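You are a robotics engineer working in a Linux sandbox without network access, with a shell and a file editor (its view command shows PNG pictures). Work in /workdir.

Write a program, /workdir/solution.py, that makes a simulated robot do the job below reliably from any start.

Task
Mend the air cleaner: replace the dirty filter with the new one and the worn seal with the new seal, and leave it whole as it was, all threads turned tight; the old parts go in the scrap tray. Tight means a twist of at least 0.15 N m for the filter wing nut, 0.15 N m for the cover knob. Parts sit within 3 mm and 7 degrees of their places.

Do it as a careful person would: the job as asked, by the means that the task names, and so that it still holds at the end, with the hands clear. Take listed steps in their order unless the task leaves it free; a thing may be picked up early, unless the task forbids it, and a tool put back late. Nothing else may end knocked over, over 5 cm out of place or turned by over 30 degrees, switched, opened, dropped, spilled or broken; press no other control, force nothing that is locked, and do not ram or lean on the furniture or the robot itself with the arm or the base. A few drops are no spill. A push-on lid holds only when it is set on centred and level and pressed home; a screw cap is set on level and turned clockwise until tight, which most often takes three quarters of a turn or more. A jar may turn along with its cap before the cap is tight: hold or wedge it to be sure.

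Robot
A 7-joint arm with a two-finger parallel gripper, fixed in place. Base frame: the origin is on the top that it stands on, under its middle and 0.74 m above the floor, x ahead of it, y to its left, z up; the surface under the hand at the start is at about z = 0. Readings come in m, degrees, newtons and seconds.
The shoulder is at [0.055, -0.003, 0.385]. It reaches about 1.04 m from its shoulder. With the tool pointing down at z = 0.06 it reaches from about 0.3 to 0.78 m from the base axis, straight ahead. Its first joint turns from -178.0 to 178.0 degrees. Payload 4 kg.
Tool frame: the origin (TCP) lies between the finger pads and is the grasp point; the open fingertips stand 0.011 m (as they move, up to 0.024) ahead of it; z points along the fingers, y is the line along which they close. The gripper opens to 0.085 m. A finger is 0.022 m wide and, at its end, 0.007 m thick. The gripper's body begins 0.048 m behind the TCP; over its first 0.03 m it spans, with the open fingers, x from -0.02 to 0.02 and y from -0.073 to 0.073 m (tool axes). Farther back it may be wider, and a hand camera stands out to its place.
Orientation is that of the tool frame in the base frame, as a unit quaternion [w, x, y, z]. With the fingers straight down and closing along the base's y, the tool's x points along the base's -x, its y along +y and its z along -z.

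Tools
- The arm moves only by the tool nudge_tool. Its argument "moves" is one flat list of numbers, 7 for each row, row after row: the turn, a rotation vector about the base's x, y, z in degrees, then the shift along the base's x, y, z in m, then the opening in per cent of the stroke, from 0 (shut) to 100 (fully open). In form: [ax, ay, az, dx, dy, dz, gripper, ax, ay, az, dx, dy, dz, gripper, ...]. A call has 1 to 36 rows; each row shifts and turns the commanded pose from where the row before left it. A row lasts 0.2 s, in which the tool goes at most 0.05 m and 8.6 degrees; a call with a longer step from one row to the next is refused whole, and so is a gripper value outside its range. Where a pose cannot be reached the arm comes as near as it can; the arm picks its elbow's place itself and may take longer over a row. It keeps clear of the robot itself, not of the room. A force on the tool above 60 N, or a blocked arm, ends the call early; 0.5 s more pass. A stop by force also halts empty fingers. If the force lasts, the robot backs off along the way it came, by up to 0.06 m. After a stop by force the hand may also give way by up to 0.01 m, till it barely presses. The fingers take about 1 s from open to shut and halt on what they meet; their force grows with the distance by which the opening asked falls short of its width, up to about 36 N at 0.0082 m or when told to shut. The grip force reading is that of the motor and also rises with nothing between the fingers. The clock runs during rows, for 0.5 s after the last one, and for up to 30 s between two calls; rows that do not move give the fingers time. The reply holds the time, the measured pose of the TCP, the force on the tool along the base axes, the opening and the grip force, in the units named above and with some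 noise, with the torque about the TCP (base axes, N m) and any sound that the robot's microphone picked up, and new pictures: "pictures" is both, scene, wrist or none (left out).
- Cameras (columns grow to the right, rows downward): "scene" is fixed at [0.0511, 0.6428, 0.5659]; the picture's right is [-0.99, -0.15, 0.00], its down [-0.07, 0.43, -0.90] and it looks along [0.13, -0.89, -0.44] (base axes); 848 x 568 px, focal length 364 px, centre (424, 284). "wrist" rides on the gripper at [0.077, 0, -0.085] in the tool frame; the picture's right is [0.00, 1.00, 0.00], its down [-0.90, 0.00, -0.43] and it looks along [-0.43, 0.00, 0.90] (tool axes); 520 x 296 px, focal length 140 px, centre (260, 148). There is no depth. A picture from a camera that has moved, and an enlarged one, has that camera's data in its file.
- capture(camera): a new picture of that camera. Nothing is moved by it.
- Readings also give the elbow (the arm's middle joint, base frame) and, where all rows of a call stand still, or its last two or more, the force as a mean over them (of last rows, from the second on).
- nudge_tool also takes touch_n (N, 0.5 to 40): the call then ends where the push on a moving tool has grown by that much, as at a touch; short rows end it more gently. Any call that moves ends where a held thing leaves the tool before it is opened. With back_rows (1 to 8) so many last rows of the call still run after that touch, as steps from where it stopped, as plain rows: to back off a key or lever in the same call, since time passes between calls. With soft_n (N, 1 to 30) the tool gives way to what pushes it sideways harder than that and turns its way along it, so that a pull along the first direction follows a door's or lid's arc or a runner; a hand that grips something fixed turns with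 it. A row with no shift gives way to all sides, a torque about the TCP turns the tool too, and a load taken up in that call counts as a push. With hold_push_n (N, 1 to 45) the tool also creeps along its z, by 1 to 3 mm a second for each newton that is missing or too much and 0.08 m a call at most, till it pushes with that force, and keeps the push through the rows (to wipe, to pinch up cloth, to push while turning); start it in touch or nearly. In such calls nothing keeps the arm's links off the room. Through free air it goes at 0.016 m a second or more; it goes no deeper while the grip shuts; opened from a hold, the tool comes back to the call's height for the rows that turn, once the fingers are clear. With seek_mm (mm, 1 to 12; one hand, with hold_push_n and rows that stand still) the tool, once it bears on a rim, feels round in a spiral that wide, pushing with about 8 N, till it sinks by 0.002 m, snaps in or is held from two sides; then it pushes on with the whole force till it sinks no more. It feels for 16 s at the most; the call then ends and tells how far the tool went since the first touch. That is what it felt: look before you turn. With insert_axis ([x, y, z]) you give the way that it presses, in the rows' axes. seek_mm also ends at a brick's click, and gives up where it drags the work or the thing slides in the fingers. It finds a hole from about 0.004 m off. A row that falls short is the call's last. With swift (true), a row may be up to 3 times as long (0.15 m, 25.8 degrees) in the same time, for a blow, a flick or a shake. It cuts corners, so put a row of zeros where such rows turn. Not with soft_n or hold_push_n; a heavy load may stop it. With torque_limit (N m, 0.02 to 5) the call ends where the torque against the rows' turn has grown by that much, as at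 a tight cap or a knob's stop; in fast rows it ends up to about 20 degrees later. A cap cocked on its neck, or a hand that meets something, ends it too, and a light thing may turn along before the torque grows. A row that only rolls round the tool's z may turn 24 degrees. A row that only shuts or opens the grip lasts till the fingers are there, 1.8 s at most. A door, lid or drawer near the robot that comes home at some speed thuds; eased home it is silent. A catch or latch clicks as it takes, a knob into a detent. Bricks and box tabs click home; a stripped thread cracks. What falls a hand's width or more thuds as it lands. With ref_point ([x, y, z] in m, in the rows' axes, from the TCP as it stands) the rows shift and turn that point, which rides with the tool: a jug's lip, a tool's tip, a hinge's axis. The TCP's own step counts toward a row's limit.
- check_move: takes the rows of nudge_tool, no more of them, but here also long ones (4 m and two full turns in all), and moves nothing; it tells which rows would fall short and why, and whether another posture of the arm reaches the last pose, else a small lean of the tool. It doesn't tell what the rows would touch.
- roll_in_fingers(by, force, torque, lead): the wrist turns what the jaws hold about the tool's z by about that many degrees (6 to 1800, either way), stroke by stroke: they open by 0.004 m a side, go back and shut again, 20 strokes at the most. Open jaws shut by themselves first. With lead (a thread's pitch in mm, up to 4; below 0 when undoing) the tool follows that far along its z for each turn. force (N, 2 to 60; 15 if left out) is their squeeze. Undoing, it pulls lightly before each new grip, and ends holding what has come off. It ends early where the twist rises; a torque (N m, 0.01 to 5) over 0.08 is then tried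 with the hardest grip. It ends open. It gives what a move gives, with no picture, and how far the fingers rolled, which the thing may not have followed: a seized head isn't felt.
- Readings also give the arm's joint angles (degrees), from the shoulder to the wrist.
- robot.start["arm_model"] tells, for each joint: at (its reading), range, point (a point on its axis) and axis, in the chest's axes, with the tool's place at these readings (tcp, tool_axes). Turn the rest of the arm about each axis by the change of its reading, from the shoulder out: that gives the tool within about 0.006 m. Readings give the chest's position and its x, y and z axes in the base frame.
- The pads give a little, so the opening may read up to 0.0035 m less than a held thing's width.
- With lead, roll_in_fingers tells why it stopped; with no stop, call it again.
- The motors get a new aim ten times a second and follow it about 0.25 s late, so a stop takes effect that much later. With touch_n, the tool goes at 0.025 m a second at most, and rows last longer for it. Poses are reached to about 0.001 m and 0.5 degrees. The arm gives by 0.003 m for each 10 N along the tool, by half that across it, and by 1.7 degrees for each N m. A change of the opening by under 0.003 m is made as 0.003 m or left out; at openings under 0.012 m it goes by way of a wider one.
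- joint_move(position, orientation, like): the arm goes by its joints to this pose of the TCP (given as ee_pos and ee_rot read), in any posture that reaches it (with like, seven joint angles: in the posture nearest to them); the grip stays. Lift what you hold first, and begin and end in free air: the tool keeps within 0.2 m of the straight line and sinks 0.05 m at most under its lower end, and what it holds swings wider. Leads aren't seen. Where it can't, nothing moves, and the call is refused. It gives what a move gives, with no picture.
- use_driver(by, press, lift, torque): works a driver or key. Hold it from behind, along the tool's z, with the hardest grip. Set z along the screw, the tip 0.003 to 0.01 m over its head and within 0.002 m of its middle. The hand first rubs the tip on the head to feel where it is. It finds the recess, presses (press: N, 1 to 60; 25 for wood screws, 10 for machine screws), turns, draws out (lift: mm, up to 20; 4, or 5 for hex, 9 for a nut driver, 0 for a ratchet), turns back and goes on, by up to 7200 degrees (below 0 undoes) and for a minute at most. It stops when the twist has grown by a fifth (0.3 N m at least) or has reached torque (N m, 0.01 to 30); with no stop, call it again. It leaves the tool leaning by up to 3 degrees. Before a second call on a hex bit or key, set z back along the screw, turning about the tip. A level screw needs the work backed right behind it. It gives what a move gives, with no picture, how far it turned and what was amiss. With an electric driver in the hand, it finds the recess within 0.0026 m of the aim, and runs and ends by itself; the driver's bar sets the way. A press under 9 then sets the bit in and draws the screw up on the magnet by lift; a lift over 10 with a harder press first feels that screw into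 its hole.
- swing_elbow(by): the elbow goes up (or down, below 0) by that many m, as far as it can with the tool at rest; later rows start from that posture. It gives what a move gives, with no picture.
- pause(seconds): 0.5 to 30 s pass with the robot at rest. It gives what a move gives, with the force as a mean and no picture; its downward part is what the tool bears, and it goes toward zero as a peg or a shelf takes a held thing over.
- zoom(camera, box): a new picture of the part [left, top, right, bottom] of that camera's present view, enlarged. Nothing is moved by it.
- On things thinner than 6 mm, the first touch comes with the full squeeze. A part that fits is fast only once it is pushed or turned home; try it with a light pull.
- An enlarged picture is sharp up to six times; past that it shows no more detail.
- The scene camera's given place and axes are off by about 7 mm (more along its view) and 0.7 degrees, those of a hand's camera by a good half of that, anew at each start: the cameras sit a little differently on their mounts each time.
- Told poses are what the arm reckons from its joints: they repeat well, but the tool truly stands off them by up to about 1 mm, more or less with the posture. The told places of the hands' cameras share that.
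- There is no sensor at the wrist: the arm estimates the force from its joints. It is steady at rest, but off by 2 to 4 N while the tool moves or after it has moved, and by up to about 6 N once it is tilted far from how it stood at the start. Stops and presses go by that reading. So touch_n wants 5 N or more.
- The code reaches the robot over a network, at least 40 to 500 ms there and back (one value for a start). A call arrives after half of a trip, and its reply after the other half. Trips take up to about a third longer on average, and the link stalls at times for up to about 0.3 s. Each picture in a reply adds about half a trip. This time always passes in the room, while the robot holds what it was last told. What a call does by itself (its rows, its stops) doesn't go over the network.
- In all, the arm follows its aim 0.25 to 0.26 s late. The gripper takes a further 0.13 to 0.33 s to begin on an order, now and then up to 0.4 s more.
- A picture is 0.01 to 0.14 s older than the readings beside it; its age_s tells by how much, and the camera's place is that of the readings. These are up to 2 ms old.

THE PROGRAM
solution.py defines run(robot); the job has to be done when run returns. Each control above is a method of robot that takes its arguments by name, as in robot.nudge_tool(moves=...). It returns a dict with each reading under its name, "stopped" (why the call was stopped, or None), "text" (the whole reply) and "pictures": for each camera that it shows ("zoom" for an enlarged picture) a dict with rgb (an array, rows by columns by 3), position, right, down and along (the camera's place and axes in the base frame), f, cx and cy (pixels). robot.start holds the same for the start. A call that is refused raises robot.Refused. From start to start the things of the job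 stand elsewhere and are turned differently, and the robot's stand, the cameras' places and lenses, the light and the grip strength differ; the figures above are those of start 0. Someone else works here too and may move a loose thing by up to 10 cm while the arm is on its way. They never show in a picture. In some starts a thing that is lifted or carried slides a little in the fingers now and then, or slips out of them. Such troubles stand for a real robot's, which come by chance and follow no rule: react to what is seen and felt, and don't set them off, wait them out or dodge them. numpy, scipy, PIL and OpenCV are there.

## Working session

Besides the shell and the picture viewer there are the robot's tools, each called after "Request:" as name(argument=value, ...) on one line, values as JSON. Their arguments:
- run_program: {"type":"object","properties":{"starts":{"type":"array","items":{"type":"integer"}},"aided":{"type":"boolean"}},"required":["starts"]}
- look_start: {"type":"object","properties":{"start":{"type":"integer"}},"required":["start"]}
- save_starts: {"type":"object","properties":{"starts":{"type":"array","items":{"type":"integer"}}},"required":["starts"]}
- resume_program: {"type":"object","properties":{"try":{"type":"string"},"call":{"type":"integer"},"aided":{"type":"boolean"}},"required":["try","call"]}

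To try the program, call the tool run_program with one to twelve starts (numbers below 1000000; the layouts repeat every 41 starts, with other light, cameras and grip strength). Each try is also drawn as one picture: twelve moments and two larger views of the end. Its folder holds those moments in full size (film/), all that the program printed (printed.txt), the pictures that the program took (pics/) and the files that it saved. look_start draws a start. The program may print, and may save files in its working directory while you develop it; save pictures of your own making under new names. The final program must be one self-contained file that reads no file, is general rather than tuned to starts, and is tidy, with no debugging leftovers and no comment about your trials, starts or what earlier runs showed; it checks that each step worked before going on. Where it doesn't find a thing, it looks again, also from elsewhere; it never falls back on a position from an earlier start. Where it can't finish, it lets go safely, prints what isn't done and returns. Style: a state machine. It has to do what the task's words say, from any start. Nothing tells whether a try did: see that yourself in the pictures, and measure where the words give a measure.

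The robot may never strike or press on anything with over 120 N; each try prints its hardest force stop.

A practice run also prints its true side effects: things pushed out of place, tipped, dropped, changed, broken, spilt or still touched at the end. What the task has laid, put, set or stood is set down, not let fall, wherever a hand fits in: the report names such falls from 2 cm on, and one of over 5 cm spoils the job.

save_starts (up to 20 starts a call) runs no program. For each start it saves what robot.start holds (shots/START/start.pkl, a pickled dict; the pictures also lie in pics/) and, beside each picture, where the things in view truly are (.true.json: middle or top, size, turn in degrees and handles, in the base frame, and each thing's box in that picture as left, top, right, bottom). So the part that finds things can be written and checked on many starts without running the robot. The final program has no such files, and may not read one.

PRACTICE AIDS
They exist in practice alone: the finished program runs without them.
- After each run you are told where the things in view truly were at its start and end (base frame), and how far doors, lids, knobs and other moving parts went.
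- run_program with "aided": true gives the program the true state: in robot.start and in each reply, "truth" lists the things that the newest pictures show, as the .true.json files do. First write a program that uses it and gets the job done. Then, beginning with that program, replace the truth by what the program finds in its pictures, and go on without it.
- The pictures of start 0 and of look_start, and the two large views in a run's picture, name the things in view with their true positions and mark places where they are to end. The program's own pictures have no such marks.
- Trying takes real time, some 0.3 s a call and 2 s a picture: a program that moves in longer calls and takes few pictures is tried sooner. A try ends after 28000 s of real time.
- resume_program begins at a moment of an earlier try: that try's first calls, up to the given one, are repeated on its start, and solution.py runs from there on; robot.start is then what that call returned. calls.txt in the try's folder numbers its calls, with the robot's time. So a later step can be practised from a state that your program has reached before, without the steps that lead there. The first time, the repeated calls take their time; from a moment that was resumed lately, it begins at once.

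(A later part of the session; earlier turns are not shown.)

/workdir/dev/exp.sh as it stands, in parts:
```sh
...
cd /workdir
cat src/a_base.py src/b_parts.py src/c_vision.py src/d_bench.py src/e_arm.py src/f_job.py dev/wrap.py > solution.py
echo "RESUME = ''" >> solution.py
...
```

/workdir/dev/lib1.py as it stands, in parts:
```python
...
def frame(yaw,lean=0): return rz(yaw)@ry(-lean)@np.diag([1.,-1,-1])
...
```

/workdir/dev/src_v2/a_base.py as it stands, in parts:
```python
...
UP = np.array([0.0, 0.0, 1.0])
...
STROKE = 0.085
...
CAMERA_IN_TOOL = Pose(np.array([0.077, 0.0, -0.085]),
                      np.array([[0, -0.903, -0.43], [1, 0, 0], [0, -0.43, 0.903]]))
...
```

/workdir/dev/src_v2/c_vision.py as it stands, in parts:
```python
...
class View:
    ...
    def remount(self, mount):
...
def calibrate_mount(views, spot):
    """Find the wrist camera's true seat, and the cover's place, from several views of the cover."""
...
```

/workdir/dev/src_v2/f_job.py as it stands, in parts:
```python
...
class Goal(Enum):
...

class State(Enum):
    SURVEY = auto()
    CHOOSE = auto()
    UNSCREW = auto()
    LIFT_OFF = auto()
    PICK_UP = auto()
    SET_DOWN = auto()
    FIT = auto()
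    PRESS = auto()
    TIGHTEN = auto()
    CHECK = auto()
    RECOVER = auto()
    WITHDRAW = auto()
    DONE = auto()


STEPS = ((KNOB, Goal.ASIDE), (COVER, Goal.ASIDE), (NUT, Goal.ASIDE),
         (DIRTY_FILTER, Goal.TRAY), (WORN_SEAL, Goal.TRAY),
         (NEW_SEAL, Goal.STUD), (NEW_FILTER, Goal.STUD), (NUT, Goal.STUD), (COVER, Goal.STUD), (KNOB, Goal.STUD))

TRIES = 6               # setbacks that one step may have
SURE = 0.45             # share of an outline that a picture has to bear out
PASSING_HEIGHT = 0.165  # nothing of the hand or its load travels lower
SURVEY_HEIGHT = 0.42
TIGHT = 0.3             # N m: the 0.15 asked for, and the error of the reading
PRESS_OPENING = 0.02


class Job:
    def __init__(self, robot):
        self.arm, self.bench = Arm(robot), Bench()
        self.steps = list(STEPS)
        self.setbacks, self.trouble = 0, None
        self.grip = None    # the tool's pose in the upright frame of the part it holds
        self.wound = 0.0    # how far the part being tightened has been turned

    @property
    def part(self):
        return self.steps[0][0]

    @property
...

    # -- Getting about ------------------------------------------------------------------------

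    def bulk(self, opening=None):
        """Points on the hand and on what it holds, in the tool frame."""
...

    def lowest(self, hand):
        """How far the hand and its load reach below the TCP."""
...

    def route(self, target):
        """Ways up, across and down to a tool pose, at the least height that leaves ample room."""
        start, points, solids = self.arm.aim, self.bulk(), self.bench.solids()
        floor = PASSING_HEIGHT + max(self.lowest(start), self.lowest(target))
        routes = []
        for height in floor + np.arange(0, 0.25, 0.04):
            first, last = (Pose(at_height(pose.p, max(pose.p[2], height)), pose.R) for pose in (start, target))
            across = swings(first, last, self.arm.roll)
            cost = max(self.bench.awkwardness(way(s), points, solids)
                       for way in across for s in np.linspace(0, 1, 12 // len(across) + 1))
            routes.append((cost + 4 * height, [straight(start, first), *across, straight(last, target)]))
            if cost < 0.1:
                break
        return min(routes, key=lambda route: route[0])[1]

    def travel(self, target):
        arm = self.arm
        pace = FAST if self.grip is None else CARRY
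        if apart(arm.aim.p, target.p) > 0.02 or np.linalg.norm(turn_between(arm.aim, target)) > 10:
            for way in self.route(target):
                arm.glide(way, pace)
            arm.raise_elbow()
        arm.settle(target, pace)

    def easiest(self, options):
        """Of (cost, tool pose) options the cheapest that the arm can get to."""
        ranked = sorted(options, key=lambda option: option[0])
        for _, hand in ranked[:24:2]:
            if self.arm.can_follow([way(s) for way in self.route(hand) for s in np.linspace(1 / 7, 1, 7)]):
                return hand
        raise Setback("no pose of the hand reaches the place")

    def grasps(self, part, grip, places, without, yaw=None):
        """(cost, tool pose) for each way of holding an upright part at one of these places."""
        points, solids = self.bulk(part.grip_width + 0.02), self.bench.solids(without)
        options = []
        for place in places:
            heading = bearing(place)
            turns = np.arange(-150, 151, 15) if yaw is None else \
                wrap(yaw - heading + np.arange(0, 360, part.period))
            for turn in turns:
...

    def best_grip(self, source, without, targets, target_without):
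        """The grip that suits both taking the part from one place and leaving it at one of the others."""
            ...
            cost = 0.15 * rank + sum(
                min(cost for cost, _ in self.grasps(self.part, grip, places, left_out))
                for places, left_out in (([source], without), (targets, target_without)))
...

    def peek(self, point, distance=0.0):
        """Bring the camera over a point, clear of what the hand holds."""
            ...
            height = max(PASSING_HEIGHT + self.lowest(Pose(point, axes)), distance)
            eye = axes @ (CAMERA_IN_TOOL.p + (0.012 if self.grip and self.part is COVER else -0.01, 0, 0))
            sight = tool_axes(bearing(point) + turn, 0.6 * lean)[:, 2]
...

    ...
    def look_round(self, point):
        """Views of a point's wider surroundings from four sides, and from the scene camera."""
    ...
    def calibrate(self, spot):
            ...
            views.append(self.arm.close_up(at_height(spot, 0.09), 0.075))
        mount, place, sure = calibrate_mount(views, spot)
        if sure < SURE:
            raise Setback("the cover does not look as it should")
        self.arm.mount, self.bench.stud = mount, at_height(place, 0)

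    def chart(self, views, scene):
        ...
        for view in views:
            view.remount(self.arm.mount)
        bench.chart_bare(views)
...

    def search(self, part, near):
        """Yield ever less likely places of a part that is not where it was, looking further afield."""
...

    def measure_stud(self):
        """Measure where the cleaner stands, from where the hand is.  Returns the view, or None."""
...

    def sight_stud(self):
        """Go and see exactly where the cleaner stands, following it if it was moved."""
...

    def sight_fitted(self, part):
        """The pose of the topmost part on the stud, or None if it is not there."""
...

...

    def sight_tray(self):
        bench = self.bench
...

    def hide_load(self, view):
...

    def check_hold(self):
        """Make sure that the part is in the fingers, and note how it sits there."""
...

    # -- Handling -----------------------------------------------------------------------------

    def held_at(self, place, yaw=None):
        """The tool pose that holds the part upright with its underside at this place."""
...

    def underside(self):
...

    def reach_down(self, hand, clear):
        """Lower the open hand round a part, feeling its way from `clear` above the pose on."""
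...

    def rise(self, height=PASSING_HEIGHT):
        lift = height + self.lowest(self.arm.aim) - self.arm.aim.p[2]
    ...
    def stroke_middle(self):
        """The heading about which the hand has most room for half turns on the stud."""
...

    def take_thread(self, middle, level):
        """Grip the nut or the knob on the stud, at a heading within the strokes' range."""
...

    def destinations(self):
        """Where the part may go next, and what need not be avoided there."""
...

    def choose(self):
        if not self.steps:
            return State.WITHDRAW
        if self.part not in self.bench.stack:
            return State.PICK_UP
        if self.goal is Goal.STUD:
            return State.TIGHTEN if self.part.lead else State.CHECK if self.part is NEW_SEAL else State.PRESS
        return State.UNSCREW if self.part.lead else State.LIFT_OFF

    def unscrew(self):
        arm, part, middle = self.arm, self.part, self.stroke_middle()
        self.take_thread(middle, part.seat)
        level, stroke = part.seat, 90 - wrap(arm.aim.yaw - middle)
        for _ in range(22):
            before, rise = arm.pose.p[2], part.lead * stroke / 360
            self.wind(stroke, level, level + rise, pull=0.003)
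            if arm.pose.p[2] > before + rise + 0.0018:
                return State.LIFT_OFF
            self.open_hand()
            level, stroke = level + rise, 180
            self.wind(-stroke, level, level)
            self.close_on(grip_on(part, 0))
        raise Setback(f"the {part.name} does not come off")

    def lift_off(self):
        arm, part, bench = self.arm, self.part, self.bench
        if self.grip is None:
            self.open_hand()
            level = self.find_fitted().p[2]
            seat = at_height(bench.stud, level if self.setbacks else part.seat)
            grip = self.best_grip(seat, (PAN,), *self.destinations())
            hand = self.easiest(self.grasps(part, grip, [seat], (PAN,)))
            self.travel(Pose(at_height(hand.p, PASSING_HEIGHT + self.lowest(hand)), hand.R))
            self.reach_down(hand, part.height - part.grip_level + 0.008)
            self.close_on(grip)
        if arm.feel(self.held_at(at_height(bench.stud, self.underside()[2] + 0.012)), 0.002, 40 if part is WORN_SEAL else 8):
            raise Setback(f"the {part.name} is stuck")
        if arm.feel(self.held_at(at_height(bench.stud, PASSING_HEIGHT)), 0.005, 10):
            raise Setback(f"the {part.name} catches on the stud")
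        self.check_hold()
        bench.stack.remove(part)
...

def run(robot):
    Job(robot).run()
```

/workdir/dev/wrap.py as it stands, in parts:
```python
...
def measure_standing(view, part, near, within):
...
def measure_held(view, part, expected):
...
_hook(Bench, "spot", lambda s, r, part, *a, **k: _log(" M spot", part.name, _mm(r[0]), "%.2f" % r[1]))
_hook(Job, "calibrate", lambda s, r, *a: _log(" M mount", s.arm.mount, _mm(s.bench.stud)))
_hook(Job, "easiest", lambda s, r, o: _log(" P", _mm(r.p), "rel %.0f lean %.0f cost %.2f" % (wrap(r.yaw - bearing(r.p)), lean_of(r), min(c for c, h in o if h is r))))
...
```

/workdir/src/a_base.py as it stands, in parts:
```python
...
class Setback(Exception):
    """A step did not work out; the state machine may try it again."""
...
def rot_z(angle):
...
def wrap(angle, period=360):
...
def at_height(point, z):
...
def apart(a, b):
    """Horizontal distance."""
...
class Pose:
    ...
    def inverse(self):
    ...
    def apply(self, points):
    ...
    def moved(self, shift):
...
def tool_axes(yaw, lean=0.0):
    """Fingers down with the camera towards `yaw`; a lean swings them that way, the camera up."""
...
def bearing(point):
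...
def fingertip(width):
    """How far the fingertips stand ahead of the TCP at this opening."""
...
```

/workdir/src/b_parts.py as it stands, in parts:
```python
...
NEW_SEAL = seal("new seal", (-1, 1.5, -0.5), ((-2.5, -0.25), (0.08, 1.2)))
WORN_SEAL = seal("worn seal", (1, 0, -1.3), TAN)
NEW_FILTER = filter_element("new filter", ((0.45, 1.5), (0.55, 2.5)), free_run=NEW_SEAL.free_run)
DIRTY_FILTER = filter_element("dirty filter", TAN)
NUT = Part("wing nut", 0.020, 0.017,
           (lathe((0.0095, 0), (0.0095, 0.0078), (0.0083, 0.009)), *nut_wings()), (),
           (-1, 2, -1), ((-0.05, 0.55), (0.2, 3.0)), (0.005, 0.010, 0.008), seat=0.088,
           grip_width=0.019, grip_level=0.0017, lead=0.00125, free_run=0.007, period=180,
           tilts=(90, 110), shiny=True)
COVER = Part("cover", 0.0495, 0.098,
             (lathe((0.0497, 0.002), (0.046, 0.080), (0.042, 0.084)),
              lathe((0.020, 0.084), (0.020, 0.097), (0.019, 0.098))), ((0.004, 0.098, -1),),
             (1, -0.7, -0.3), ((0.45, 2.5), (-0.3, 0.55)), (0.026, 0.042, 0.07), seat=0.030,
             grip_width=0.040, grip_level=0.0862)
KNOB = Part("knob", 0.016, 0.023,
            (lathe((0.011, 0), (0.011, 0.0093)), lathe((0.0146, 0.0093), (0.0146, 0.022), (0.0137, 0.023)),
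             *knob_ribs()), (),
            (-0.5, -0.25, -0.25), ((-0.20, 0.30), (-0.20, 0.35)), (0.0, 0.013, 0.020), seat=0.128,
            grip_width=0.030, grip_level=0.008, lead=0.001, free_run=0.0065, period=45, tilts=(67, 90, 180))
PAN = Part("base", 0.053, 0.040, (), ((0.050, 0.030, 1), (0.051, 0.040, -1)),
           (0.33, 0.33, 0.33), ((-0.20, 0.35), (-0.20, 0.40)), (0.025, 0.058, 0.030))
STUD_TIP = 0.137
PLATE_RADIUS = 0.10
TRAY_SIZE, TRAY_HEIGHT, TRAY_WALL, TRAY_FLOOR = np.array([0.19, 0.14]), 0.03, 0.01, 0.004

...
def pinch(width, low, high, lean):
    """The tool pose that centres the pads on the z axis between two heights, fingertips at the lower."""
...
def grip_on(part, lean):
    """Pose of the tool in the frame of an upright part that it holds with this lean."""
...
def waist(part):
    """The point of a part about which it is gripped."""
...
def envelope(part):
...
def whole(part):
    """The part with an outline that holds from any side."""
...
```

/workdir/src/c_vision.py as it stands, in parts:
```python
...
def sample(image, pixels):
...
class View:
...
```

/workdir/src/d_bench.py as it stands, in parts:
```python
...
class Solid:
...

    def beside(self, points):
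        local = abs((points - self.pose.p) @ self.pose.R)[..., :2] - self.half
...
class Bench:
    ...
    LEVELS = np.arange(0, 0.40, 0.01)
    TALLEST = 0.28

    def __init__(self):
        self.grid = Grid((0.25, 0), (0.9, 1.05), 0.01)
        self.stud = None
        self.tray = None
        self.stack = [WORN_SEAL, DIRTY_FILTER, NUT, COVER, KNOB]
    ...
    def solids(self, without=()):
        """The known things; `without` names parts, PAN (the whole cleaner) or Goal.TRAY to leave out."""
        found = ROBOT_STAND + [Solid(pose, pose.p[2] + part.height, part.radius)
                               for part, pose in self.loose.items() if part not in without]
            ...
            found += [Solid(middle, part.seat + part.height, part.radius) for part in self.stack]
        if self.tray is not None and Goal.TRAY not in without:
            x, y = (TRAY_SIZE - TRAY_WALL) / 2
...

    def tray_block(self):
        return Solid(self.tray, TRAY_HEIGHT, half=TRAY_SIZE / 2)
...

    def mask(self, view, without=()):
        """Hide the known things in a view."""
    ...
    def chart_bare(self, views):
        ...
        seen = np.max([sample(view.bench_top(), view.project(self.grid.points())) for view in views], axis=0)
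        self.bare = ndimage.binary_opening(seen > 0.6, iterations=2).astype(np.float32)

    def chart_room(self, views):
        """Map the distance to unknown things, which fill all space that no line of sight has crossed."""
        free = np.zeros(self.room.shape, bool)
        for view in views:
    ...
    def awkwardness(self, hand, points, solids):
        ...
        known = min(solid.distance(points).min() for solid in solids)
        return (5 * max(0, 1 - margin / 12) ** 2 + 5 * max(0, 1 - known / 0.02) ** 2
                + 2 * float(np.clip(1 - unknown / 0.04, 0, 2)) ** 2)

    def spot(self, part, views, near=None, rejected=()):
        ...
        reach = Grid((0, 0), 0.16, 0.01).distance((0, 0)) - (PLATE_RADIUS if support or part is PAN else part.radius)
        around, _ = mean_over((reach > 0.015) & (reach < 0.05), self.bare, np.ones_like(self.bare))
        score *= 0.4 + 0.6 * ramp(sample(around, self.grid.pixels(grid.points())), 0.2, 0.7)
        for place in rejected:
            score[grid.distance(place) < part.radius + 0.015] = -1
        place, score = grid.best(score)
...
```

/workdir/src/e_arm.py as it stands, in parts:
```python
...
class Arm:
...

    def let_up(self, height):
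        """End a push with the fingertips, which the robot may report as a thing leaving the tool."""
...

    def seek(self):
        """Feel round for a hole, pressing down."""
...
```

```bash
cd /workdir; python - <<'E'
def sub(path, old, new):
    s=open(path).read(); assert s.count(old)==1, (path, s.count(old), old[:60]); open(path,'w').write(s.replace(old,new))
def cut(path, a, b, new):
    s=open(path).read(); i=s.index(a); j=s.index(b,i) if b else len(s); open(path,'w').write(s[:i]+new+s[j:])
B,D,F='src/b_parts.py','src/d_bench.py','src/f_job.py'
sub(B,'PLATE_RADIUS = 0.10\n','PLATE_SIZE, PLATE_RADIUS, PLATE_HEIGHT = np.array([0.16, 0.12]), 0.10, 0.015\nCOVER_SHOULDER = 0.084\n')
sub(D,'''    def beside(self, points):''','''    @classmethod
    def of(cls, part, pose):
        middle, points = pose.apply(UP * part.height / 2), pose.apply(envelope(part))
        return cls(Pose(middle), points[:, 2].max(), max(apart(point, middle) for point in points))

    def beside(self, points):''')
sub(D,'''    TALLEST = 0.28
''','''    TALLEST = 0.28
    BLOCKED = 100
''')
sub(D,'''        self.stud = None
''','''        self.stud, self.plate_yaw = None, 0
''')
cut(D,'        found = ROBOT_STAND + [Solid(pose','        if self.tray is not None and','''        found = ROBOT_STAND + [Solid.of(part, pose) for part, pose in self.loose.items() if part not in without]
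        if self.stud is not None and PAN not in without:
            middle = Pose(self.stud)
            found += [self.plate(self.plate_yaw), Solid(middle, PAN.height, PAN.radius), Solid(middle, STUD_TIP, 0.006)]
            found += [Solid(middle, part.seat + part.height, part.grip_width / 2 if part is COVER else part.radius)
                      for part in self.stack]
            if COVER in self.stack:
                found.append(Solid(middle, COVER.seat + COVER_SHOULDER, COVER.radius))
''')
sub(D,'''    def tray_block(self):''','''    def plate(self, yaw):
        return Solid(Pose(self.stud, rot_z(yaw)), PLATE_HEIGHT, 0.005, PLATE_SIZE / 2)

    def tray_block(self):''')
sub(D,'''    def mask(self, view, without=()):''','''    def stands_free(self, part):
        return part in self.loose and self.loose[part].tilt < 8 and self.loose[part].p[2] < 0.003

    def lies_in_tray(self, part):
        return part in self.loose and self.in_tray(self.loose[part].apply(UP * part.height / 2))

    def supports(self, part, place):
        """The heights of all that a part could be lying on near this place."""
        levels = {0.0} | {solid.top for solid in self.solids((part,))[len(ROBOT_STAND):]
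                          if solid.beside(place) < 0.02 and solid.top != STUD_TIP}
        if apart(place, self.stud) < PAN.radius + 0.01:
            levels.add(COVER.seat)
        if self.in_tray(place):
            levels = levels - {0.0} | {TRAY_FLOOR}
        return sorted(levels)

    def mask(self, view, without=()):''')
sub(D,'''iterations=2).astype(np.float32)
''','''iterations=2).astype(np.float32)
        cells = self.grid.points()
        self.plate_yaw = min(range(0, 180, 3), key=lambda yaw: np.sum(
            seen * ramp(self.plate(yaw).beside(cells), 0.02, -0.02)))
''')
sub(D,'''        return (5 * max(0, 1 - margin / 12) ** 2 + 5 * max(0, 1 - known / 0.02) ** 2
                + 2 * float(np.clip(1 - unknown / 0.04, 0, 2)) ** 2)''','''        return (5 * max(0, 1 - margin / 12) ** 2 + 5 * max(0, 1 - known / 0.02) ** 2 + self.BLOCKED * (known < 0.001)
                + 2 * float(np.clip(1 - unknown / 0.04, 0, 2)) ** 2)''')
sub(D,'''        around, _ = mean_over((reach > 0.015) & (reach < 0.05), self.bare, np.ones_like(self.bare))
''','''        around, _ = mean_over((reach > 0.015) & (reach < 0.05), self.known(), np.ones_like(self.bare))
''')
sub(D,'''    def chart_room(self, views):''','''    def known(self):
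        """The map of the bare bench, with what the job's own things stand on."""
        if self.tray is None:
            return self.bare
        cells, own = self.grid.points(), self.solids()[len(ROBOT_STAND):] + [self.tray_block()]
        return np.maximum(self.bare, np.min([solid.beside(cells) for solid in own], 0) < 0.02)

    def chart_room(self, views):''')
sub(D,'''score[grid.distance(place) < part.radius + 0.015] = -1''','''score[grid.distance(place) < min(part.radius + 0.015, 0.04)] = -1''')

cut(F,'class State(Enum):','    # -- Getting about','''class State(Enum):
    SURVEY = auto()         # map the bench and find the things
    CHOOSE = auto()         # pick the state that brings the present step on
    UNSCREW = auto()
    LIFT_OFF = auto()       # draw a part off the stud
    PICK_UP = auto()        # take an upright part from the bench
    SET_DOWN = auto()
    FIT = auto()            # put a part on the stud
    PRESS = auto()
    TIGHTEN = auto()
    CHECK = auto()          # look whether the part is where it belongs
    RECOVER = auto()        # after a setback
    FIND = auto()           # look for a part that fell or was moved
    RESCUE = auto()         # take a part that lies tipped, perched or hemmed in
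    LAY_ASIDE = auto()      # put it on a free place, as upright as can be
    WITHDRAW = auto()
    DONE = auto()


STEPS = ((KNOB, Goal.ASIDE), (COVER, Goal.ASIDE), (NUT, Goal.ASIDE),
         (DIRTY_FILTER, Goal.TRAY), (WORN_SEAL, Goal.TRAY),
         (NEW_SEAL, Goal.STUD), (NEW_FILTER, Goal.STUD), (NUT, Goal.STUD), (COVER, Goal.STUD), (KNOB, Goal.STUD))

PATIENCE = 24           # setbacks and rescues that the whole job may have
SURE = 0.42             # share of an outline that a picture has to bear out
PASSING_HEIGHT = 0.165  # nothing of the hand or its load travels lower
SURVEY_HEIGHT = 0.42
LEANS = (-30, 55)       # how far the hand can lean close over the bench
TIGHT = 0.28            # N m: the 0.15 asked for, and the error of the reading
GIVE = 1.7              # degrees that the arm gives for each N m
PRESS_OPENING = 0.02


def righting_lean(grip):
    """The lean of the hand that holds a part most nearly upright, with the tool at `grip` on it."""
    return math.degrees(math.atan2(grip.R[2, 0], -grip.R[2, 2]))


class Job:
    def __init__(self, robot):
        self.arm, self.bench = Arm(robot), Bench()
        self.steps = list(STEPS)
        self.patience, self.trouble = PATIENCE, None
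        self.setbacks = 0       # of the present step
        self.grip = None        # the tool's pose in the frame of the part that it holds
        self.held_width = 0.0
        self.last_place = None  # of a part that is lost
        self.wound = 0.0        # how far the part being tightened has been turned

    @property
    def part(self):
        return self.steps[0][0]

    @property
    def goal(self):
        return self.steps[0][1]

    def run(self):
        state = State.SURVEY
        while state is not State.DONE:
            try:
                state = getattr(self, state.name.lower())()
            except (Setback, self.arm.robot.Refused) as trouble:
                self.setbacks, self.patience, self.trouble = self.setbacks + 1, self.patience - 1, trouble
                state = (State.DONE if state is State.WITHDRAW else
                         State.RECOVER if self.patience > 0 else State.WITHDRAW)
        for part, goal in self.steps:
            print(f"Not done: the {part.name} is not {goal.value}.")
        print(f"Stopped by: {self.trouble}" if self.steps else "The air cleaner is mended.")

    def next_step(self):
        self.steps.pop(0)
        self.setbacks, self.wound = 0, 0.0
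        return State.CHOOSE

    def lose(self, place):
        """Note that the part is no longer known to be anywhere."""
        if self.part in self.bench.stack:
            self.bench.stack.remove(self.part)
        self.bench.loose.pop(self.part, None)
        self.grip, self.last_place = None, at_height(place, 0)

''')
cut(F,'    def bulk(self','    def lowest(self','''    def bulk(self):
        """Points on the hand and on what it holds, in the tool frame."""
        if self.grip is None:
            return hand_points(self.arm.opening)
        return np.vstack([hand_points(round(self.held_width + 0.015, 3)),
                          self.grip.inverse().apply(envelope(self.part))])

''')
cut(F,'    def route(self','    def best_grip','''    def route(self, target):
        """Ways up, across and down towards a tool pose, at the least height that leaves ample room."""
        start, points, solids = self.arm.aim, self.bulk(), self.bench.solids()
        floor = PASSING_HEIGHT + max(self.lowest(start), self.lowest(target))
        routes = []
        for height in floor + np.arange(0, 0.25, 0.04):
            first, last, low = (Pose(at_height(pose.p, max(pose.p[2], z)), pose.R)
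                                for pose, z in ((start, height), (target, height), (target, floor)))
            across = swings(first, last, self.arm.roll)
            cost = max(self.bench.awkwardness(way(s), points, solids)
                       for way in across for s in np.linspace(0, 1, 12 // len(across) + 1))
            routes.append((cost + 4 * height, [straight(start, first), *across, straight(last, low)]))
            if cost < 0.1:
                break
        return min(routes, key=lambda route: route[0])[1]

    def travel(self, target):
        arm = self.arm
        if apart(arm.aim.p, target.p) > 0.02 or np.linalg.norm(turn_between(arm.aim, target)) > 10:
            for way in self.route(target):
                arm.glide(way, FAST if self.grip is None else CARRY)
            arm.raise_elbow()
        arm.settle(target)

    def easiest(self, options):
        """Of (cost, tool pose) options the cheapest that the arm can get to."""
        ranked = sorted((option for option in options if option[0] < Bench.BLOCKED), key=lambda option: option[0])
        for _, hand in ranked[:3] + ranked[3:24:2]:
            if self.arm.can_follow([way(s) for way in self.route(hand) for s in np.linspace(1 / 6, 1, 6)] + [hand]):
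                return hand
        raise Setback("no pose of the hand reaches the place")

    def grasps(self, grip, places, without, yaws=None):
        """(cost, tool pose) for each heading in which the tool can stand at `grip` over one of these places."""
        points, options = self.bulk(), []
        for place in places:
            solids = [solid for solid in self.bench.solids(without) if solid.top > place[2] + 0.011]
            heading = bearing(place)
            for turn in np.arange(-150, 151, 15) if yaws is None else wrap(yaws - heading):
                hand = Pose(place, rot_z(heading + turn)) @ grip
                cost = max(self.bench.awkwardness(hand.moved(UP * lift), points, solids) for lift in (0, 0.05, 0.12))
                options.append((cost + (turn / 150) ** 2 + 0.1 * abs(wrap(hand.yaw - self.arm.aim.yaw)) / 180, hand))
        return options

    def square_to(self, pose):
        """The headings in which the pads lie flat on a part, or None if any will do."""
        return pose.yaw + np.arange(0, 360, self.part.period) if self.part.period else None

''')
sub(F,'self.grasps(self.part, grip, places, left_out)','self.grasps(grip, places, left_out)')
sub(F,'(CAMERA_IN_TOOL.p + (0.012','(self.arm.seat.p + (0.012')
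sub(F,'''        mount, place, sure = calibrate_mount(views, spot)''','''        seat, place, sure = calibrate_seat(views, self.arm.seat, spot)''')
sub(F,'self.arm.mount, self.bench.stud = mount,','self.arm.seat, self.bench.stud = seat,')
s=open(F).read().replace('view.remount(self.arm.mount)','view.reseat(self.arm.seat)'); open(F,'w').write(s)
cut(F,'    def search(self','    def measure_stud','''    def look_down_on(self, point):
        self.peek(point, 0.32)
        return [self.hide_load(self.arm.close_up(point, 0.25))]

    def search(self, part, near):
        """Yield ever less likely places of a part that is not where it was, looking further afield."""
        rejected = [pose.p for other, pose in self.bench.loose.items() if other.hue == part.hue]
        for around, look in ((near, lambda: self.look_down_on(near)), (None, lambda: self.look_round(near)),
                             (None, self.sweep)):
            views = look()
            for _ in range(3):
                place, score = self.bench.spot(part, views, around, rejected)
                if score > 0.2:
                    yield place
                    rejected.append(place)

''')
cut(F,'    def sight_fitted','    def sight_tray','''    def on_stud(self, view):
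        """The pose of the part if this view shows it on the stud, seated or resting loosely."""
        part, stud = self.part, self.bench.stud
        pose, sure = max((measure_standing(view, part, at_height(stud, level), 0.004)
                          for level in {part.seat, part.seat + part.free_run}),
                         key=lambda found: found[1] + 0.1 * (found[0].p[2] == part.seat))
        return pose if sure > SURE and apart(pose.p, stud) < 0.006 else None

    def sight_fitted(self):
        pose = self.on_stud(self.sight_stud())
        if pose is None:
            self.lose(self.bench.stud)
            raise Setback(f"the {self.part.name} is not to be seen on the cleaner")
        return pose

    def sight_fallen(self, place):
        """Go and see how the part lies near this place.  Returns its pose, or None."""
        part = self.part
        for _ in range(2):
            self.peek(place)
            levels = self.bench.supports(part, place)
            view = self.arm.close_up(at_height(place, np.mean(levels)), part.radius + 0.04)
            pose, sure = measure_fallen(view, part, [at_height(place, level) for level in levels], 0.025)
            middle = pose.apply(UP * part.height / 2)
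            if sure < SURE / 2 or apart(middle, place) < 0.012:
                break
            place = at_height(middle, 0)
        return pose if sure > SURE else None

''')
cut(F,'    def check_hold(self','    # -- Handling','''    def holding(self):
        return self.grip is not None and self.arm.width > max(self.held_width - 0.004, self.part.squeeze + 0.001)

    def check_hold(self):
        """Make sure that the part is in the fingers, and note how it sits there."""
        part, expected = self.part, self.grip.inverse()
        view = self.arm.close_up(self.arm.pose.apply(expected.apply(UP * part.height * 0.7)), part.radius + 0.015)
        held, sure = measure_held(view, part, expected)
        if not self.holding() or sure < SURE / 2:
            raise Setback(f"the {part.name} does not sit in the fingers")
        if sure > SURE:
            axes = tool_axes(0, righting_lean(held.inverse()))
            self.grip = Pose(-axes @ held.p, axes)

''')
cut(F,'    def reach_down(self','    def rise(self','''    def reach_down(self, hand, clear, slack=0.003):
        """Lower the open hand round a part, feeling its way from `clear` above the pose on."""
        self.arm.settle(hand.moved(UP * clear))
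        if self.arm.feel(hand, 0.005) and self.arm.pose.p[2] > hand.p[2] + slack:
            raise Setback(f"the fingers are stopped on their way round the {self.part.name}")

    def close_on(self, grip, slack=0.007):
        arm, part = self.arm, self.part
        arm.grip(part.squeeze)
        if arm.width < part.squeeze + 0.001 or abs(arm.width - part.grip_width) > slack:
            raise Setback(f"the fingers missed the {part.name}")
        self.grip, self.held_width = grip, arm.width

    def open_hand(self, spare=0.02):
        self.arm.grip(self.part.grip_width + spare + (0.01 if self.part is NUT else 0))
        self.grip = None

''')
cut(F,'    def take_thread(self','    def destinations','''    def take_thread(self, middle):
        """Grip the nut or the knob on the stud, at a heading within the strokes' range."""
        part, grip = self.part, grip_on(self.part, 0)
        self.open_hand()
        pose = self.sight_fitted()
        yaw = middle if part is NUT else middle + (68 if self.goal is Goal.STUD else -68)
        hand = Pose(at_height(self.bench.stud, part.seat), rot_z(yaw + wrap(pose.yaw - yaw, part.period))) @ grip
        self.travel(Pose(at_height(hand.p, PASSING_HEIGHT + 0.025), hand.R))
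        self.reach_down(hand, 0.025)
        self.close_on(grip)

    def wind(self, angle, level, pace=15, pull=0.0, **guard):
        """Roll the hand about the stud and follow the thread, from the part's underside at `level` on.

        A gripped part draws the hand towards the stud's true axis, which the next stroke then uses.
        """
        arm, bench, grip = self.arm, self.bench, self.grip or grip_on(self.part, 0)
        climb = self.part.lead * angle / 360 if self.grip else 0
        poses = [Pose(at_height(bench.stud, level + share * climb), rot_z(arm.aim.yaw + share * angle)) @ grip
                 for share in np.linspace(0, 1, math.ceil(abs(angle) / pace) + 1)]
        if pull:
            poses += [poses[-1].moved(UP * pull * share) for share in (0.4, 0.8, 1)]
        stopped = arm.follow(poses, **guard)
        if self.grip and not stopped:
            bench.stud = bench.stud + 0.4 * at_height(arm.pose.p - arm.aim.p, 0)
        return stopped

    def comes_free(self, angle, level, pace=15):
        """Make a stroke, then pull lightly.  True if the thread does not hold the part."""
        before = self.arm.pose.p[2]
        self.wind(angle, level, pace, pull=0.003 + max(0, self.underside()[2] - level))
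        return self.arm.pose.p[2] > before + self.part.lead * angle / 360 + 0.0018

    def snug(self):
        """Turn on bit by bit while the twist rises, then let go.  Returns the twist that was reached."""
        arm, relaxed = self.arm, self.arm.twist
        for _ in range(4):
            self.wind(-6, self.underside()[2], 3)
            if arm.twist - relaxed > TIGHT + 0.1:
                break
        twist, yaw = arm.twist, arm.pose.yaw
        self.open_hand()
        return (twist - arm.twist + wrap(yaw - arm.pose.yaw) / GIVE) / 2

''')
cut(F,'    def choose(self','def run(robot)','''    def choose(self):
        bench = self.bench
        if not self.steps or self.patience <= 0:
            return State.WITHDRAW
        part, goal = self.steps[0]
        if part in bench.stack and goal is Goal.STUD:
            return State.TIGHTEN if part.lead else State.CHECK if part is NEW_SEAL else State.PRESS
        if part in bench.stack:
            return State.UNSCREW if part.lead else State.LIFT_OFF
        if part not in bench.loose:
            return State.FIND
        if (goal is Goal.ASIDE and bench.stands_free(part)) or (goal is Goal.TRAY and bench.lies_in_tray(part)):
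            return self.next_step()
        return State.PICK_UP if bench.stands_free(part) else State.RESCUE

    def unscrew(self):
        arm, part, middle = self.arm, self.part, self.stroke_middle()
        self.take_thread(middle)
        level, stroke = part.seat, 90 - wrap(arm.aim.yaw - middle)
        for _ in range(22):
            if self.comes_free(stroke, level):
                return State.LIFT_OFF
            self.open_hand()
            level, stroke = min(level + part.lead * stroke / 360, part.seat + part.free_run + 0.001), 180
            self.wind(-stroke, level)
            self.close_on(grip_on(part, 0))
        raise Setback(f"the {part.name} does not come off")

    def lift_off(self):
        arm, part, bench = self.arm, self.part, self.bench
        if self.grip is None:
            self.open_hand()
            level = self.sight_fitted().p[2]
            seat = at_height(bench.stud, level)
            grip = self.best_grip(seat, (PAN,), *self.destinations())
            hand = self.easiest(self.grasps(grip, [seat], (PAN,)))
            self.travel(Pose(at_height(hand.p, PASSING_HEIGHT + self.lowest(hand)), hand.R))
            self.reach_down(hand, part.height - part.grip_level + 0.008)
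            self.close_on(grip)
        start = arm.aim
        if (arm.feel(self.held_at(at_height(bench.stud, self.underside()[2] + 0.012)), 0.002, 40 if part.squeeze else 8)
                or arm.feel(self.held_at(at_height(bench.stud, PASSING_HEIGHT)), 0.005, 10)):
            arm.feel(start, SLOW)
            raise Setback(f"the {part.name} catches on the stud")
        bench.stack.remove(part)
        self.check_hold()
        return State.SET_DOWN

    def pick_up(self):
        arm, part, bench = self.arm, self.part, self.bench
        self.open_hand(0.025)
        for _ in range(3):
            pose = bench.loose[part]
            grip = self.best_grip(pose.p, (part,), *self.destinations())
            options = self.grasps(grip, [pose.p], (part,), self.square_to(pose))
            if min(cost for cost, _ in options) >= Bench.BLOCKED or self.setbacks % 4 == 3:
                return State.RESCUE
            hand = self.easiest(options)
            self.travel(hand.moved(UP * (part.height - part.grip_level + 0.05)))
            found, sure = measure_standing(arm.close_up(pose.p + UP * part.height / 2, part.radius + 0.03),
                                           part, at_height(pose.p, 0), 0.025)
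            if sure < SURE:
                break
            bench.loose[part] = found
            turn = wrap(found.yaw - hand.yaw, part.period) if part.period else 0
            if apart(found.p, pose.p) < 0.012 and abs(turn) < 25:
                self.reach_down(Pose(found.p, rot_z(hand.yaw + turn)) @ grip, part.height - part.grip_level + 0.008)
                self.close_on(grip)
                del bench.loose[part]
                arm.go(arm.aim.moved(UP * 0.02), GENTLE)
                self.check_hold()
                return State.FIT if self.goal is Goal.STUD else State.SET_DOWN
        raise Setback(f"the {part.name} is not where it was")

    def free_place(self):
        """A place on the bench for the part, which has just been seen to be free."""
        bench, part, rejected = self.bench, self.part, []
        for _ in range(5):
            place = bench.parking(part, rejected)[0]
            self.peek(place)
            view = self.hide_load(bench.mask(self.arm.look()))
            patch = Grid(place, part.radius + 0.03, 0.004)
            pixels, inside = view.project(patch.points()), patch.distance(place) < part.radius + 0.03
            if sample(view.bench_top(), pixels)[inside].sum() > 0.9 * sample(view.clear, pixels)[inside].sum():
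                return place
            rejected.append(place)
        raise Setback(f"there is no room for the {part.name}")

    def set_down(self):
        arm, part = self.arm, self.part
        if self.goal is Goal.TRAY:
            self.sight_tray()
        places = self.bench.tray_places(part) if self.goal is Goal.TRAY else [self.free_place()]
        hand = self.easiest(self.grasps(self.grip, places, (part,)))
        place = (hand @ self.grip.inverse()).p
        self.travel(hand.moved(UP * 0.04))
        self.check_hold()
        arm.settle(self.held_at(place + UP * 0.03))
        if not arm.feel(self.held_at(place + UP * 0.004), 0.004):
            arm.go(self.held_at(place - UP * 0.0015), CREEP, touch_n=5)
        if self.underside()[2] > place[2] + 0.006:
            raise Setback(f"something is in the way of the {part.name}")
        self.open_hand(0.014)
        self.bench.loose[part] = Pose(place, rot_z(arm.aim.yaw))
        arm.go(arm.aim.moved(UP * (part.height - part.grip_level + 0.05)), CARRY)
        return State.CHECK

    def fit(self):
        arm, part, bench = self.arm, self.part, self.bench
        self.sight_stud()
        seat = at_height(bench.stud, part.seat)
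        yaw = self.stroke_middle() + 90 if part.lead else self.easiest(self.grasps(self.grip, [seat], (PAN,))).yaw
        self.travel(self.held_at(at_height(seat, PASSING_HEIGHT), yaw))
        self.check_hold()
        arm.settle(self.held_at(at_height(seat, STUD_TIP + 0.004)))
        rest = seat + UP * part.free_run
        slack = 0.008 if part is NEW_SEAL else 0.0015 if part.lead else 0.003
        for _ in range(2):
            if not arm.feel(self.held_at(rest + UP * 0.003), SLOW) and part is not NEW_SEAL:
                arm.feel(self.held_at(rest - UP * 0.003), CREEP, 5)
            if self.underside()[2] < rest[2] + slack or part is NEW_SEAL:
                break
            arm.seek()
            rest = at_height(self.underside(), rest[2])
        if self.underside()[2] > rest[2] + max(slack, 0.004):
            raise Setback(f"the {part.name} does not go on")
        if part.lead:
            bench.stud = at_height(self.underside(), 0)
            if self.comes_free(-180, self.underside()[2] - 0.001, 7.5):
                raise Setback(f"the thread of the {part.name} does not take")
            self.wound = 180
        bench.stack.append(part)
        self.open_hand(0.02 if part.lead else 0.014)
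        if part.lead:
            self.wind(180, part.seat)
            self.close_on(grip_on(part, 0))
        return State.CHOOSE

    def press(self):
        """Push the filter or the cover home with the fingertips; the filter takes the seal with it, level."""
        arm, part, stud = self.arm, self.part, self.bench.stud
        self.rise()
        if self.setbacks:
            self.sight_fitted()
        tips = Pose(at_height(self.bench.stud, part.seat + part.height + fingertip(PRESS_OPENING)),
                    tool_axes(self.stroke_middle()))
        self.travel(Pose(at_height(tips.p, PASSING_HEIGHT + self.lowest(tips)), tips.R))
        arm.grip(PRESS_OPENING)
        arm.settle(tips.moved(UP * (part.free_run + 0.01)))
        for depth in (0.004, 0.009, 0.013, 0.017) if part.free_run else (0.003,):
            arm.go(tips.moved(-UP * depth), CREEP)
            height = arm.pose.p[2] - tips.p[2]
            arm.let_up(tips.moved(UP * (max(height, 0) + 0.003)))
            if height < 0.001:
                break
        if abs(height) > 0.0015:
            raise Setback(f"the {part.name} does not go home")
        return State.CHECK

    def tighten(self):
        arm, part, middle = self.arm, self.part, self.stroke_middle()
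        if self.grip is None:
            self.take_thread(middle)
        thread = 360 * part.free_run / part.lead
        for _ in range(24):
            before = wrap(arm.aim.yaw - middle)
            pace = 15 if 0 < self.wound < thread - 540 else 7.5
            stopped = self.wind(-before - 90, part.seat + 0.0003, pace, torque_limit=TIGHT)
            twist = self.snug() if stopped or pace < 15 else 0
            after = wrap(arm.aim.yaw - middle)
            self.wound += before - after
            if twist > TIGHT:
                if self.wound < 0.6 * thread:
                    raise Setback(f"the {part.name} binds before it is down")
                return State.CHECK
            if self.grip:
                self.open_hand()
            self.wind(180 if after < -75 else 0, part.seat)
            self.close_on(grip_on(part, 0))
        raise Setback(f"the {part.name} does not get tight")

    def check(self):
        arm, part, bench = self.arm, self.part, self.bench
        if self.goal is Goal.STUD:
            self.rise()
            self.sight_fitted()
            return self.next_step()
        place = bench.loose[part].p
        pose, sure = measure_standing(arm.close_up(place + UP * part.height / 2, part.radius + 0.02), part, place, 0.01)
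        if sure < SURE:
            raise Setback(f"the {part.name} is not where it was set down")
        bench.loose[part] = pose
        return State.CHOOSE

    def recover(self):
        part, bench = self.part, self.bench
        if bench.tray is None:
            return State.SURVEY
        if self.holding() and part not in bench.stack:
            self.rise()
            if self.setbacks % 3 == 0 or abs(self.grip.R[2, 1]) > 0.1 or not self.upright_grip:
                return State.LAY_ASIDE
            return State.FIT if self.goal is Goal.STUD else State.SET_DOWN
        if self.grip is not None and not self.holding():
            self.lose(self.underside())
        elif part in bench.loose:
            self.lose(bench.loose[part].p)
        self.open_hand(0.03)
        self.rise()
        if part in bench.stack and self.goal is Goal.STUD and self.setbacks % 3 == 0:
            again = [(NEW_SEAL, Goal.ASIDE), (NEW_SEAL, Goal.STUD)] if part is NEW_FILTER else []
            self.steps[:0] = [(part, Goal.ASIDE), *again]
        return State.CHOOSE

    def find(self):
        part, bench, near = self.part, self.bench, self.last_place
        if apart(near, bench.stud) < PAN.radius:
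            self.peek(bench.stud)
            if self.on_stud(self.arm.close_up(at_height(bench.stud, 0.06), 0.07)):
                bench.stack.append(part)
                return State.CHOOSE
        for place in self.search(part, near):
            pose = self.sight_fallen(place)
            if pose is None:
                continue
            if pose.tilt < 8 and apart(pose.p, bench.stud) < 0.004:
                bench.stack.append(part)
            else:
                bench.loose[part] = pose
            return State.CHOOSE
        self.patience -= PATIENCE // 4
        raise Setback(f"the {part.name} is not to be found")

    def rescue(self):
        arm, part, bench = self.arm, self.part, self.bench
        pose, self.patience = bench.loose[part], self.patience - 1
        middle, axis = pose.apply(waist(part)), pose.R[:, 2]
        floor = max(0.0, pose.apply(np.vstack(whole(part).pieces))[:, 2].min())
        on_side = 25 < pose.tilt < 155
        yaws = math.degrees(math.atan2(axis[1], axis[0])) + np.array([0, 180]) if on_side else \\
            self.square_to(pose) if part is NUT else None
        width = 2 * part.radius if part is NUT and on_side else part.grip_width
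        arm.grip(width + 0.022)
        reach = round(middle[2] - floor, 3)
        low = max(0.0015, reach - 0.014) if on_side else part.grip_level if pose.tilt < 90 else 0.002
        options = []
        for lean in (-30, -15, 0, 15, 30, 45, 55):
            for cost, hand in self.grasps(pinch(width, low, reach + 0.008, lean), [at_height(middle, floor)],
                                          (part,), yaws):
                wanted = righting_lean(pose.inverse() @ hand)
                left = abs(wanted - np.clip(wanted, *LEANS)) - max(10, pose.tilt - 80)
                options.append((cost + (max(0, left) / 12) ** 2 + (lean / 60) ** 2, hand))
        if min(cost for cost, _ in options) >= Bench.BLOCKED:
            return self.clear_way(middle)
        hand = self.easiest(options)
        self.travel(hand.moved(UP * (part.height + 0.02)))
        self.reach_down(hand, part.height + 0.01, 0.008)
        self.close_on(pose.inverse() @ arm.pose, part.grip_width - 0.005 if part is not NUT else 0.024)
        del bench.loose[part]
        self.upright_grip = False
        if arm.feel(arm.aim.moved(UP * 0.03), SLOW, 10):
            raise Setback(f"the {part.name} is stuck")
        return State.LAY_ASIDE

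    def clear_way(self, place):
        """Move aside the loose part that stands nearest to a place."""
        bench = self.bench
        gaps = {other: apart(pose.p, place) - other.radius for other, pose in bench.loose.items()
                if other is not self.part and bench.stands_free(other)}
        if not gaps or min(gaps.values()) > 0.07:
            raise Setback(f"there is no room to take the {self.part.name}")
        self.steps.insert(0, (min(gaps, key=gaps.get), Goal.ASIDE))
        return State.RESCUE

    def lay_aside(self):
        arm, part = self.arm, self.part
        place = self.free_place()
        hand = Pose(np.zeros(3), tool_axes(0, np.clip(righting_lean(self.grip), *LEANS)))
        middle = (hand @ self.grip.inverse()).apply(UP * part.height / 2)
        hand = self.easiest(self.grasps(hand.moved(at_height(-middle, self.lowest(hand))), [place], (part,)))
        self.travel(hand.moved(UP * 0.035))
        arm.feel(hand.moved(-UP * 0.012), 0.002)
        arm.grip(self.held_width + 0.02)
        self.lose(place)
        self.upright_grip = True
        self.rise()
        return State.CHOOSE

    def withdraw(self):
        arm = self.arm
        if self.holding() and self.part not in self.bench.stack:
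            try:
                self.lay_aside()
            except (Setback, arm.robot.Refused):
                with contextlib.suppress(Setback):
                    arm.feel(Pose(at_height(arm.aim.p, 0), arm.aim.R), SLOW)
        if self.steps:
            arm.grip(STROKE)
        self.grip = None
        self.rise(0.3)
        return State.DONE


''')
sub(F,'''        self.held_width = 0.0
''','''        self.held_width = 0.0
        self.upright_grip = True
''')
cut('src/e_arm.py','    def let_up(self','    def seek(self','''    def let_up(self, target):
        """End a push with the fingertips, which the robot may report as a thing leaving the tool."""
        with contextlib.suppress(Setback):
            self.go(target, SLOW)
        self.go(target, SLOW)

''')
E
sed -i 's/self.arm.mount/self.arm.seat.p/; s/s.arm.mount/s.arm.seat.p/' dev/wrap.py; grep -n "mount" dev/wrap.py src/*.py
```

```text
dev/wrap.py:62:_hook(Job, "calibrate", lambda s, r, *a: _log(" M mount", s.arm.seat.p, _mm(s.bench.stud)))
dev/wrap.py:70:                 stack=[p.name for p in self.bench.stack], mount=self.arm.seat.p, steps=len(self.steps), n=_S["n"], opening=self.arm.opening), open("state_%d.pkl" % _S["n"], "wb"))
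dev/wrap.py:89:        b.stack = [P[n] for n in d["stack"]]; b.bare = m["bare"]; b.room = m["room"].astype(float); job.arm.mount = d["mount"]; job.steps = job.steps[10 - d["steps"]:]
dev/wrap.py:100:    b.stack = [P[n] for n in d["stack"]]; b.bare = m["bare"]; b.room = m["room"].astype(float); job.arm.mount = d["mount"]; job.steps = job.steps[10 - d["steps"]:]
```

```bash
cd /workdir; grep -n -B3 -A5 "seek_mm" runs/035_start11/log.txt | cut -c1-700 | sed 's/  */ /g; s/j3567.*stopped/stopped/' | head -14
```

```text
429- 846.1 #372 . nudge 5 [597.4 -207.8 167.0] yaw 68.5 lean -0.0 F [-0.6, -0.9, 0.2] T 0.01 w 18.7 ff 25 j3567 -25 23 57 73 
430- 848.3 #373 . nudge 17 {'touch_n': 6} [596.9 -208.4 161.3] yaw 68.6 lean -0.1 F [0.7, -0.8, 0.3] T 0.08 w 18.7 ff 25 stopped in row 6: the force on the tool changed by as much as was asked; the commanded pose now lies on the ro 
431- 850.1 #374 . nudge 21 {'touch_n': 6} [596.7 -208.5 161.0] yaw 68.6 lean -0.1 F [-0.2, -0.6, 0.1] T 0.07 w 18.7 ff 25 stopped in row 4: the force on the tool changed by as much as was asked; the commanded pose now lies on the ro 
432: 855.3 #375 . nudge 3 {'hold_push_n': 8, 'seek_mm': 3, 'insert_axis': [0, 0, -1]} [594.8 -207.7 120.4] yaw 68.5 lean -0.1 F [0.3, -1.4, 1.6] T 0.05 w 18.7 ff 26 stopped in row 3: it sank and bears again, or is held from two sides; the commanded pose is now the measured o 
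433- 855.3 #375 text time: 855.3 | ee_pos: [0.5948, -0.2077, 0.1204] | ee_rot: [-0.001, 0.827, 0.563, -0.002] | force: [0.3, -1.4, 1.6] | mean force: [-1.45, -0.36, 2.94] | torque: [0.31, 0.0, 0.05] | width: 0.0187 | finger_force: 25.5 | joint angles: [-33.6, 56.2, -23.8, 76.9, 25.1, 52.3, 72.3] | elbow: [0.3471, -0.198, 0.6208] | joints allow a turn about the tool's z of: [300.0, -120.0] | the tool went since the first touch: [-0.0022, 0.0007, -0.0408] | chest position: [-0.0002, -0.0001, 0.3849] | chest axes: [[1.0, 0.0, 0.0], [0.0, 1.0, 0.0], [0.0, 0.0, 1.0]] | stopped in row 3: it sank and bears again, or is held from two sides; the commanded pose is now the measured one
434- 856.9 #376 . nudge 3 {'touch_n': 6} [594.7 -207.8 120.4] yaw 68.5 lean 0.2 F [-0.7, -0.8, 3.8] T 0.05 w 18.7 ff 25 j3567 -23 25 51 72 
435- 856.9 #376 STATE tighten wing nut
436- 862.9 #377 . nudge 25 {'torque_limit': 0.3} [595.1 -209.0 119.8] yaw -111.1 lean -0.1 F [-1.3, -0.7, 3.4] T -0.06 w 18.7 ff 24 j3567 21 -22 51 -73 
437- 865.0 #378 . nudge 1 [595.1 -209.0 119.7] yaw -111.2 lean -0.1 F [0.6, -2.8, 0.2] T -0.06 w 48.7 ff 0 j3567 21 -22 51 -73 
```

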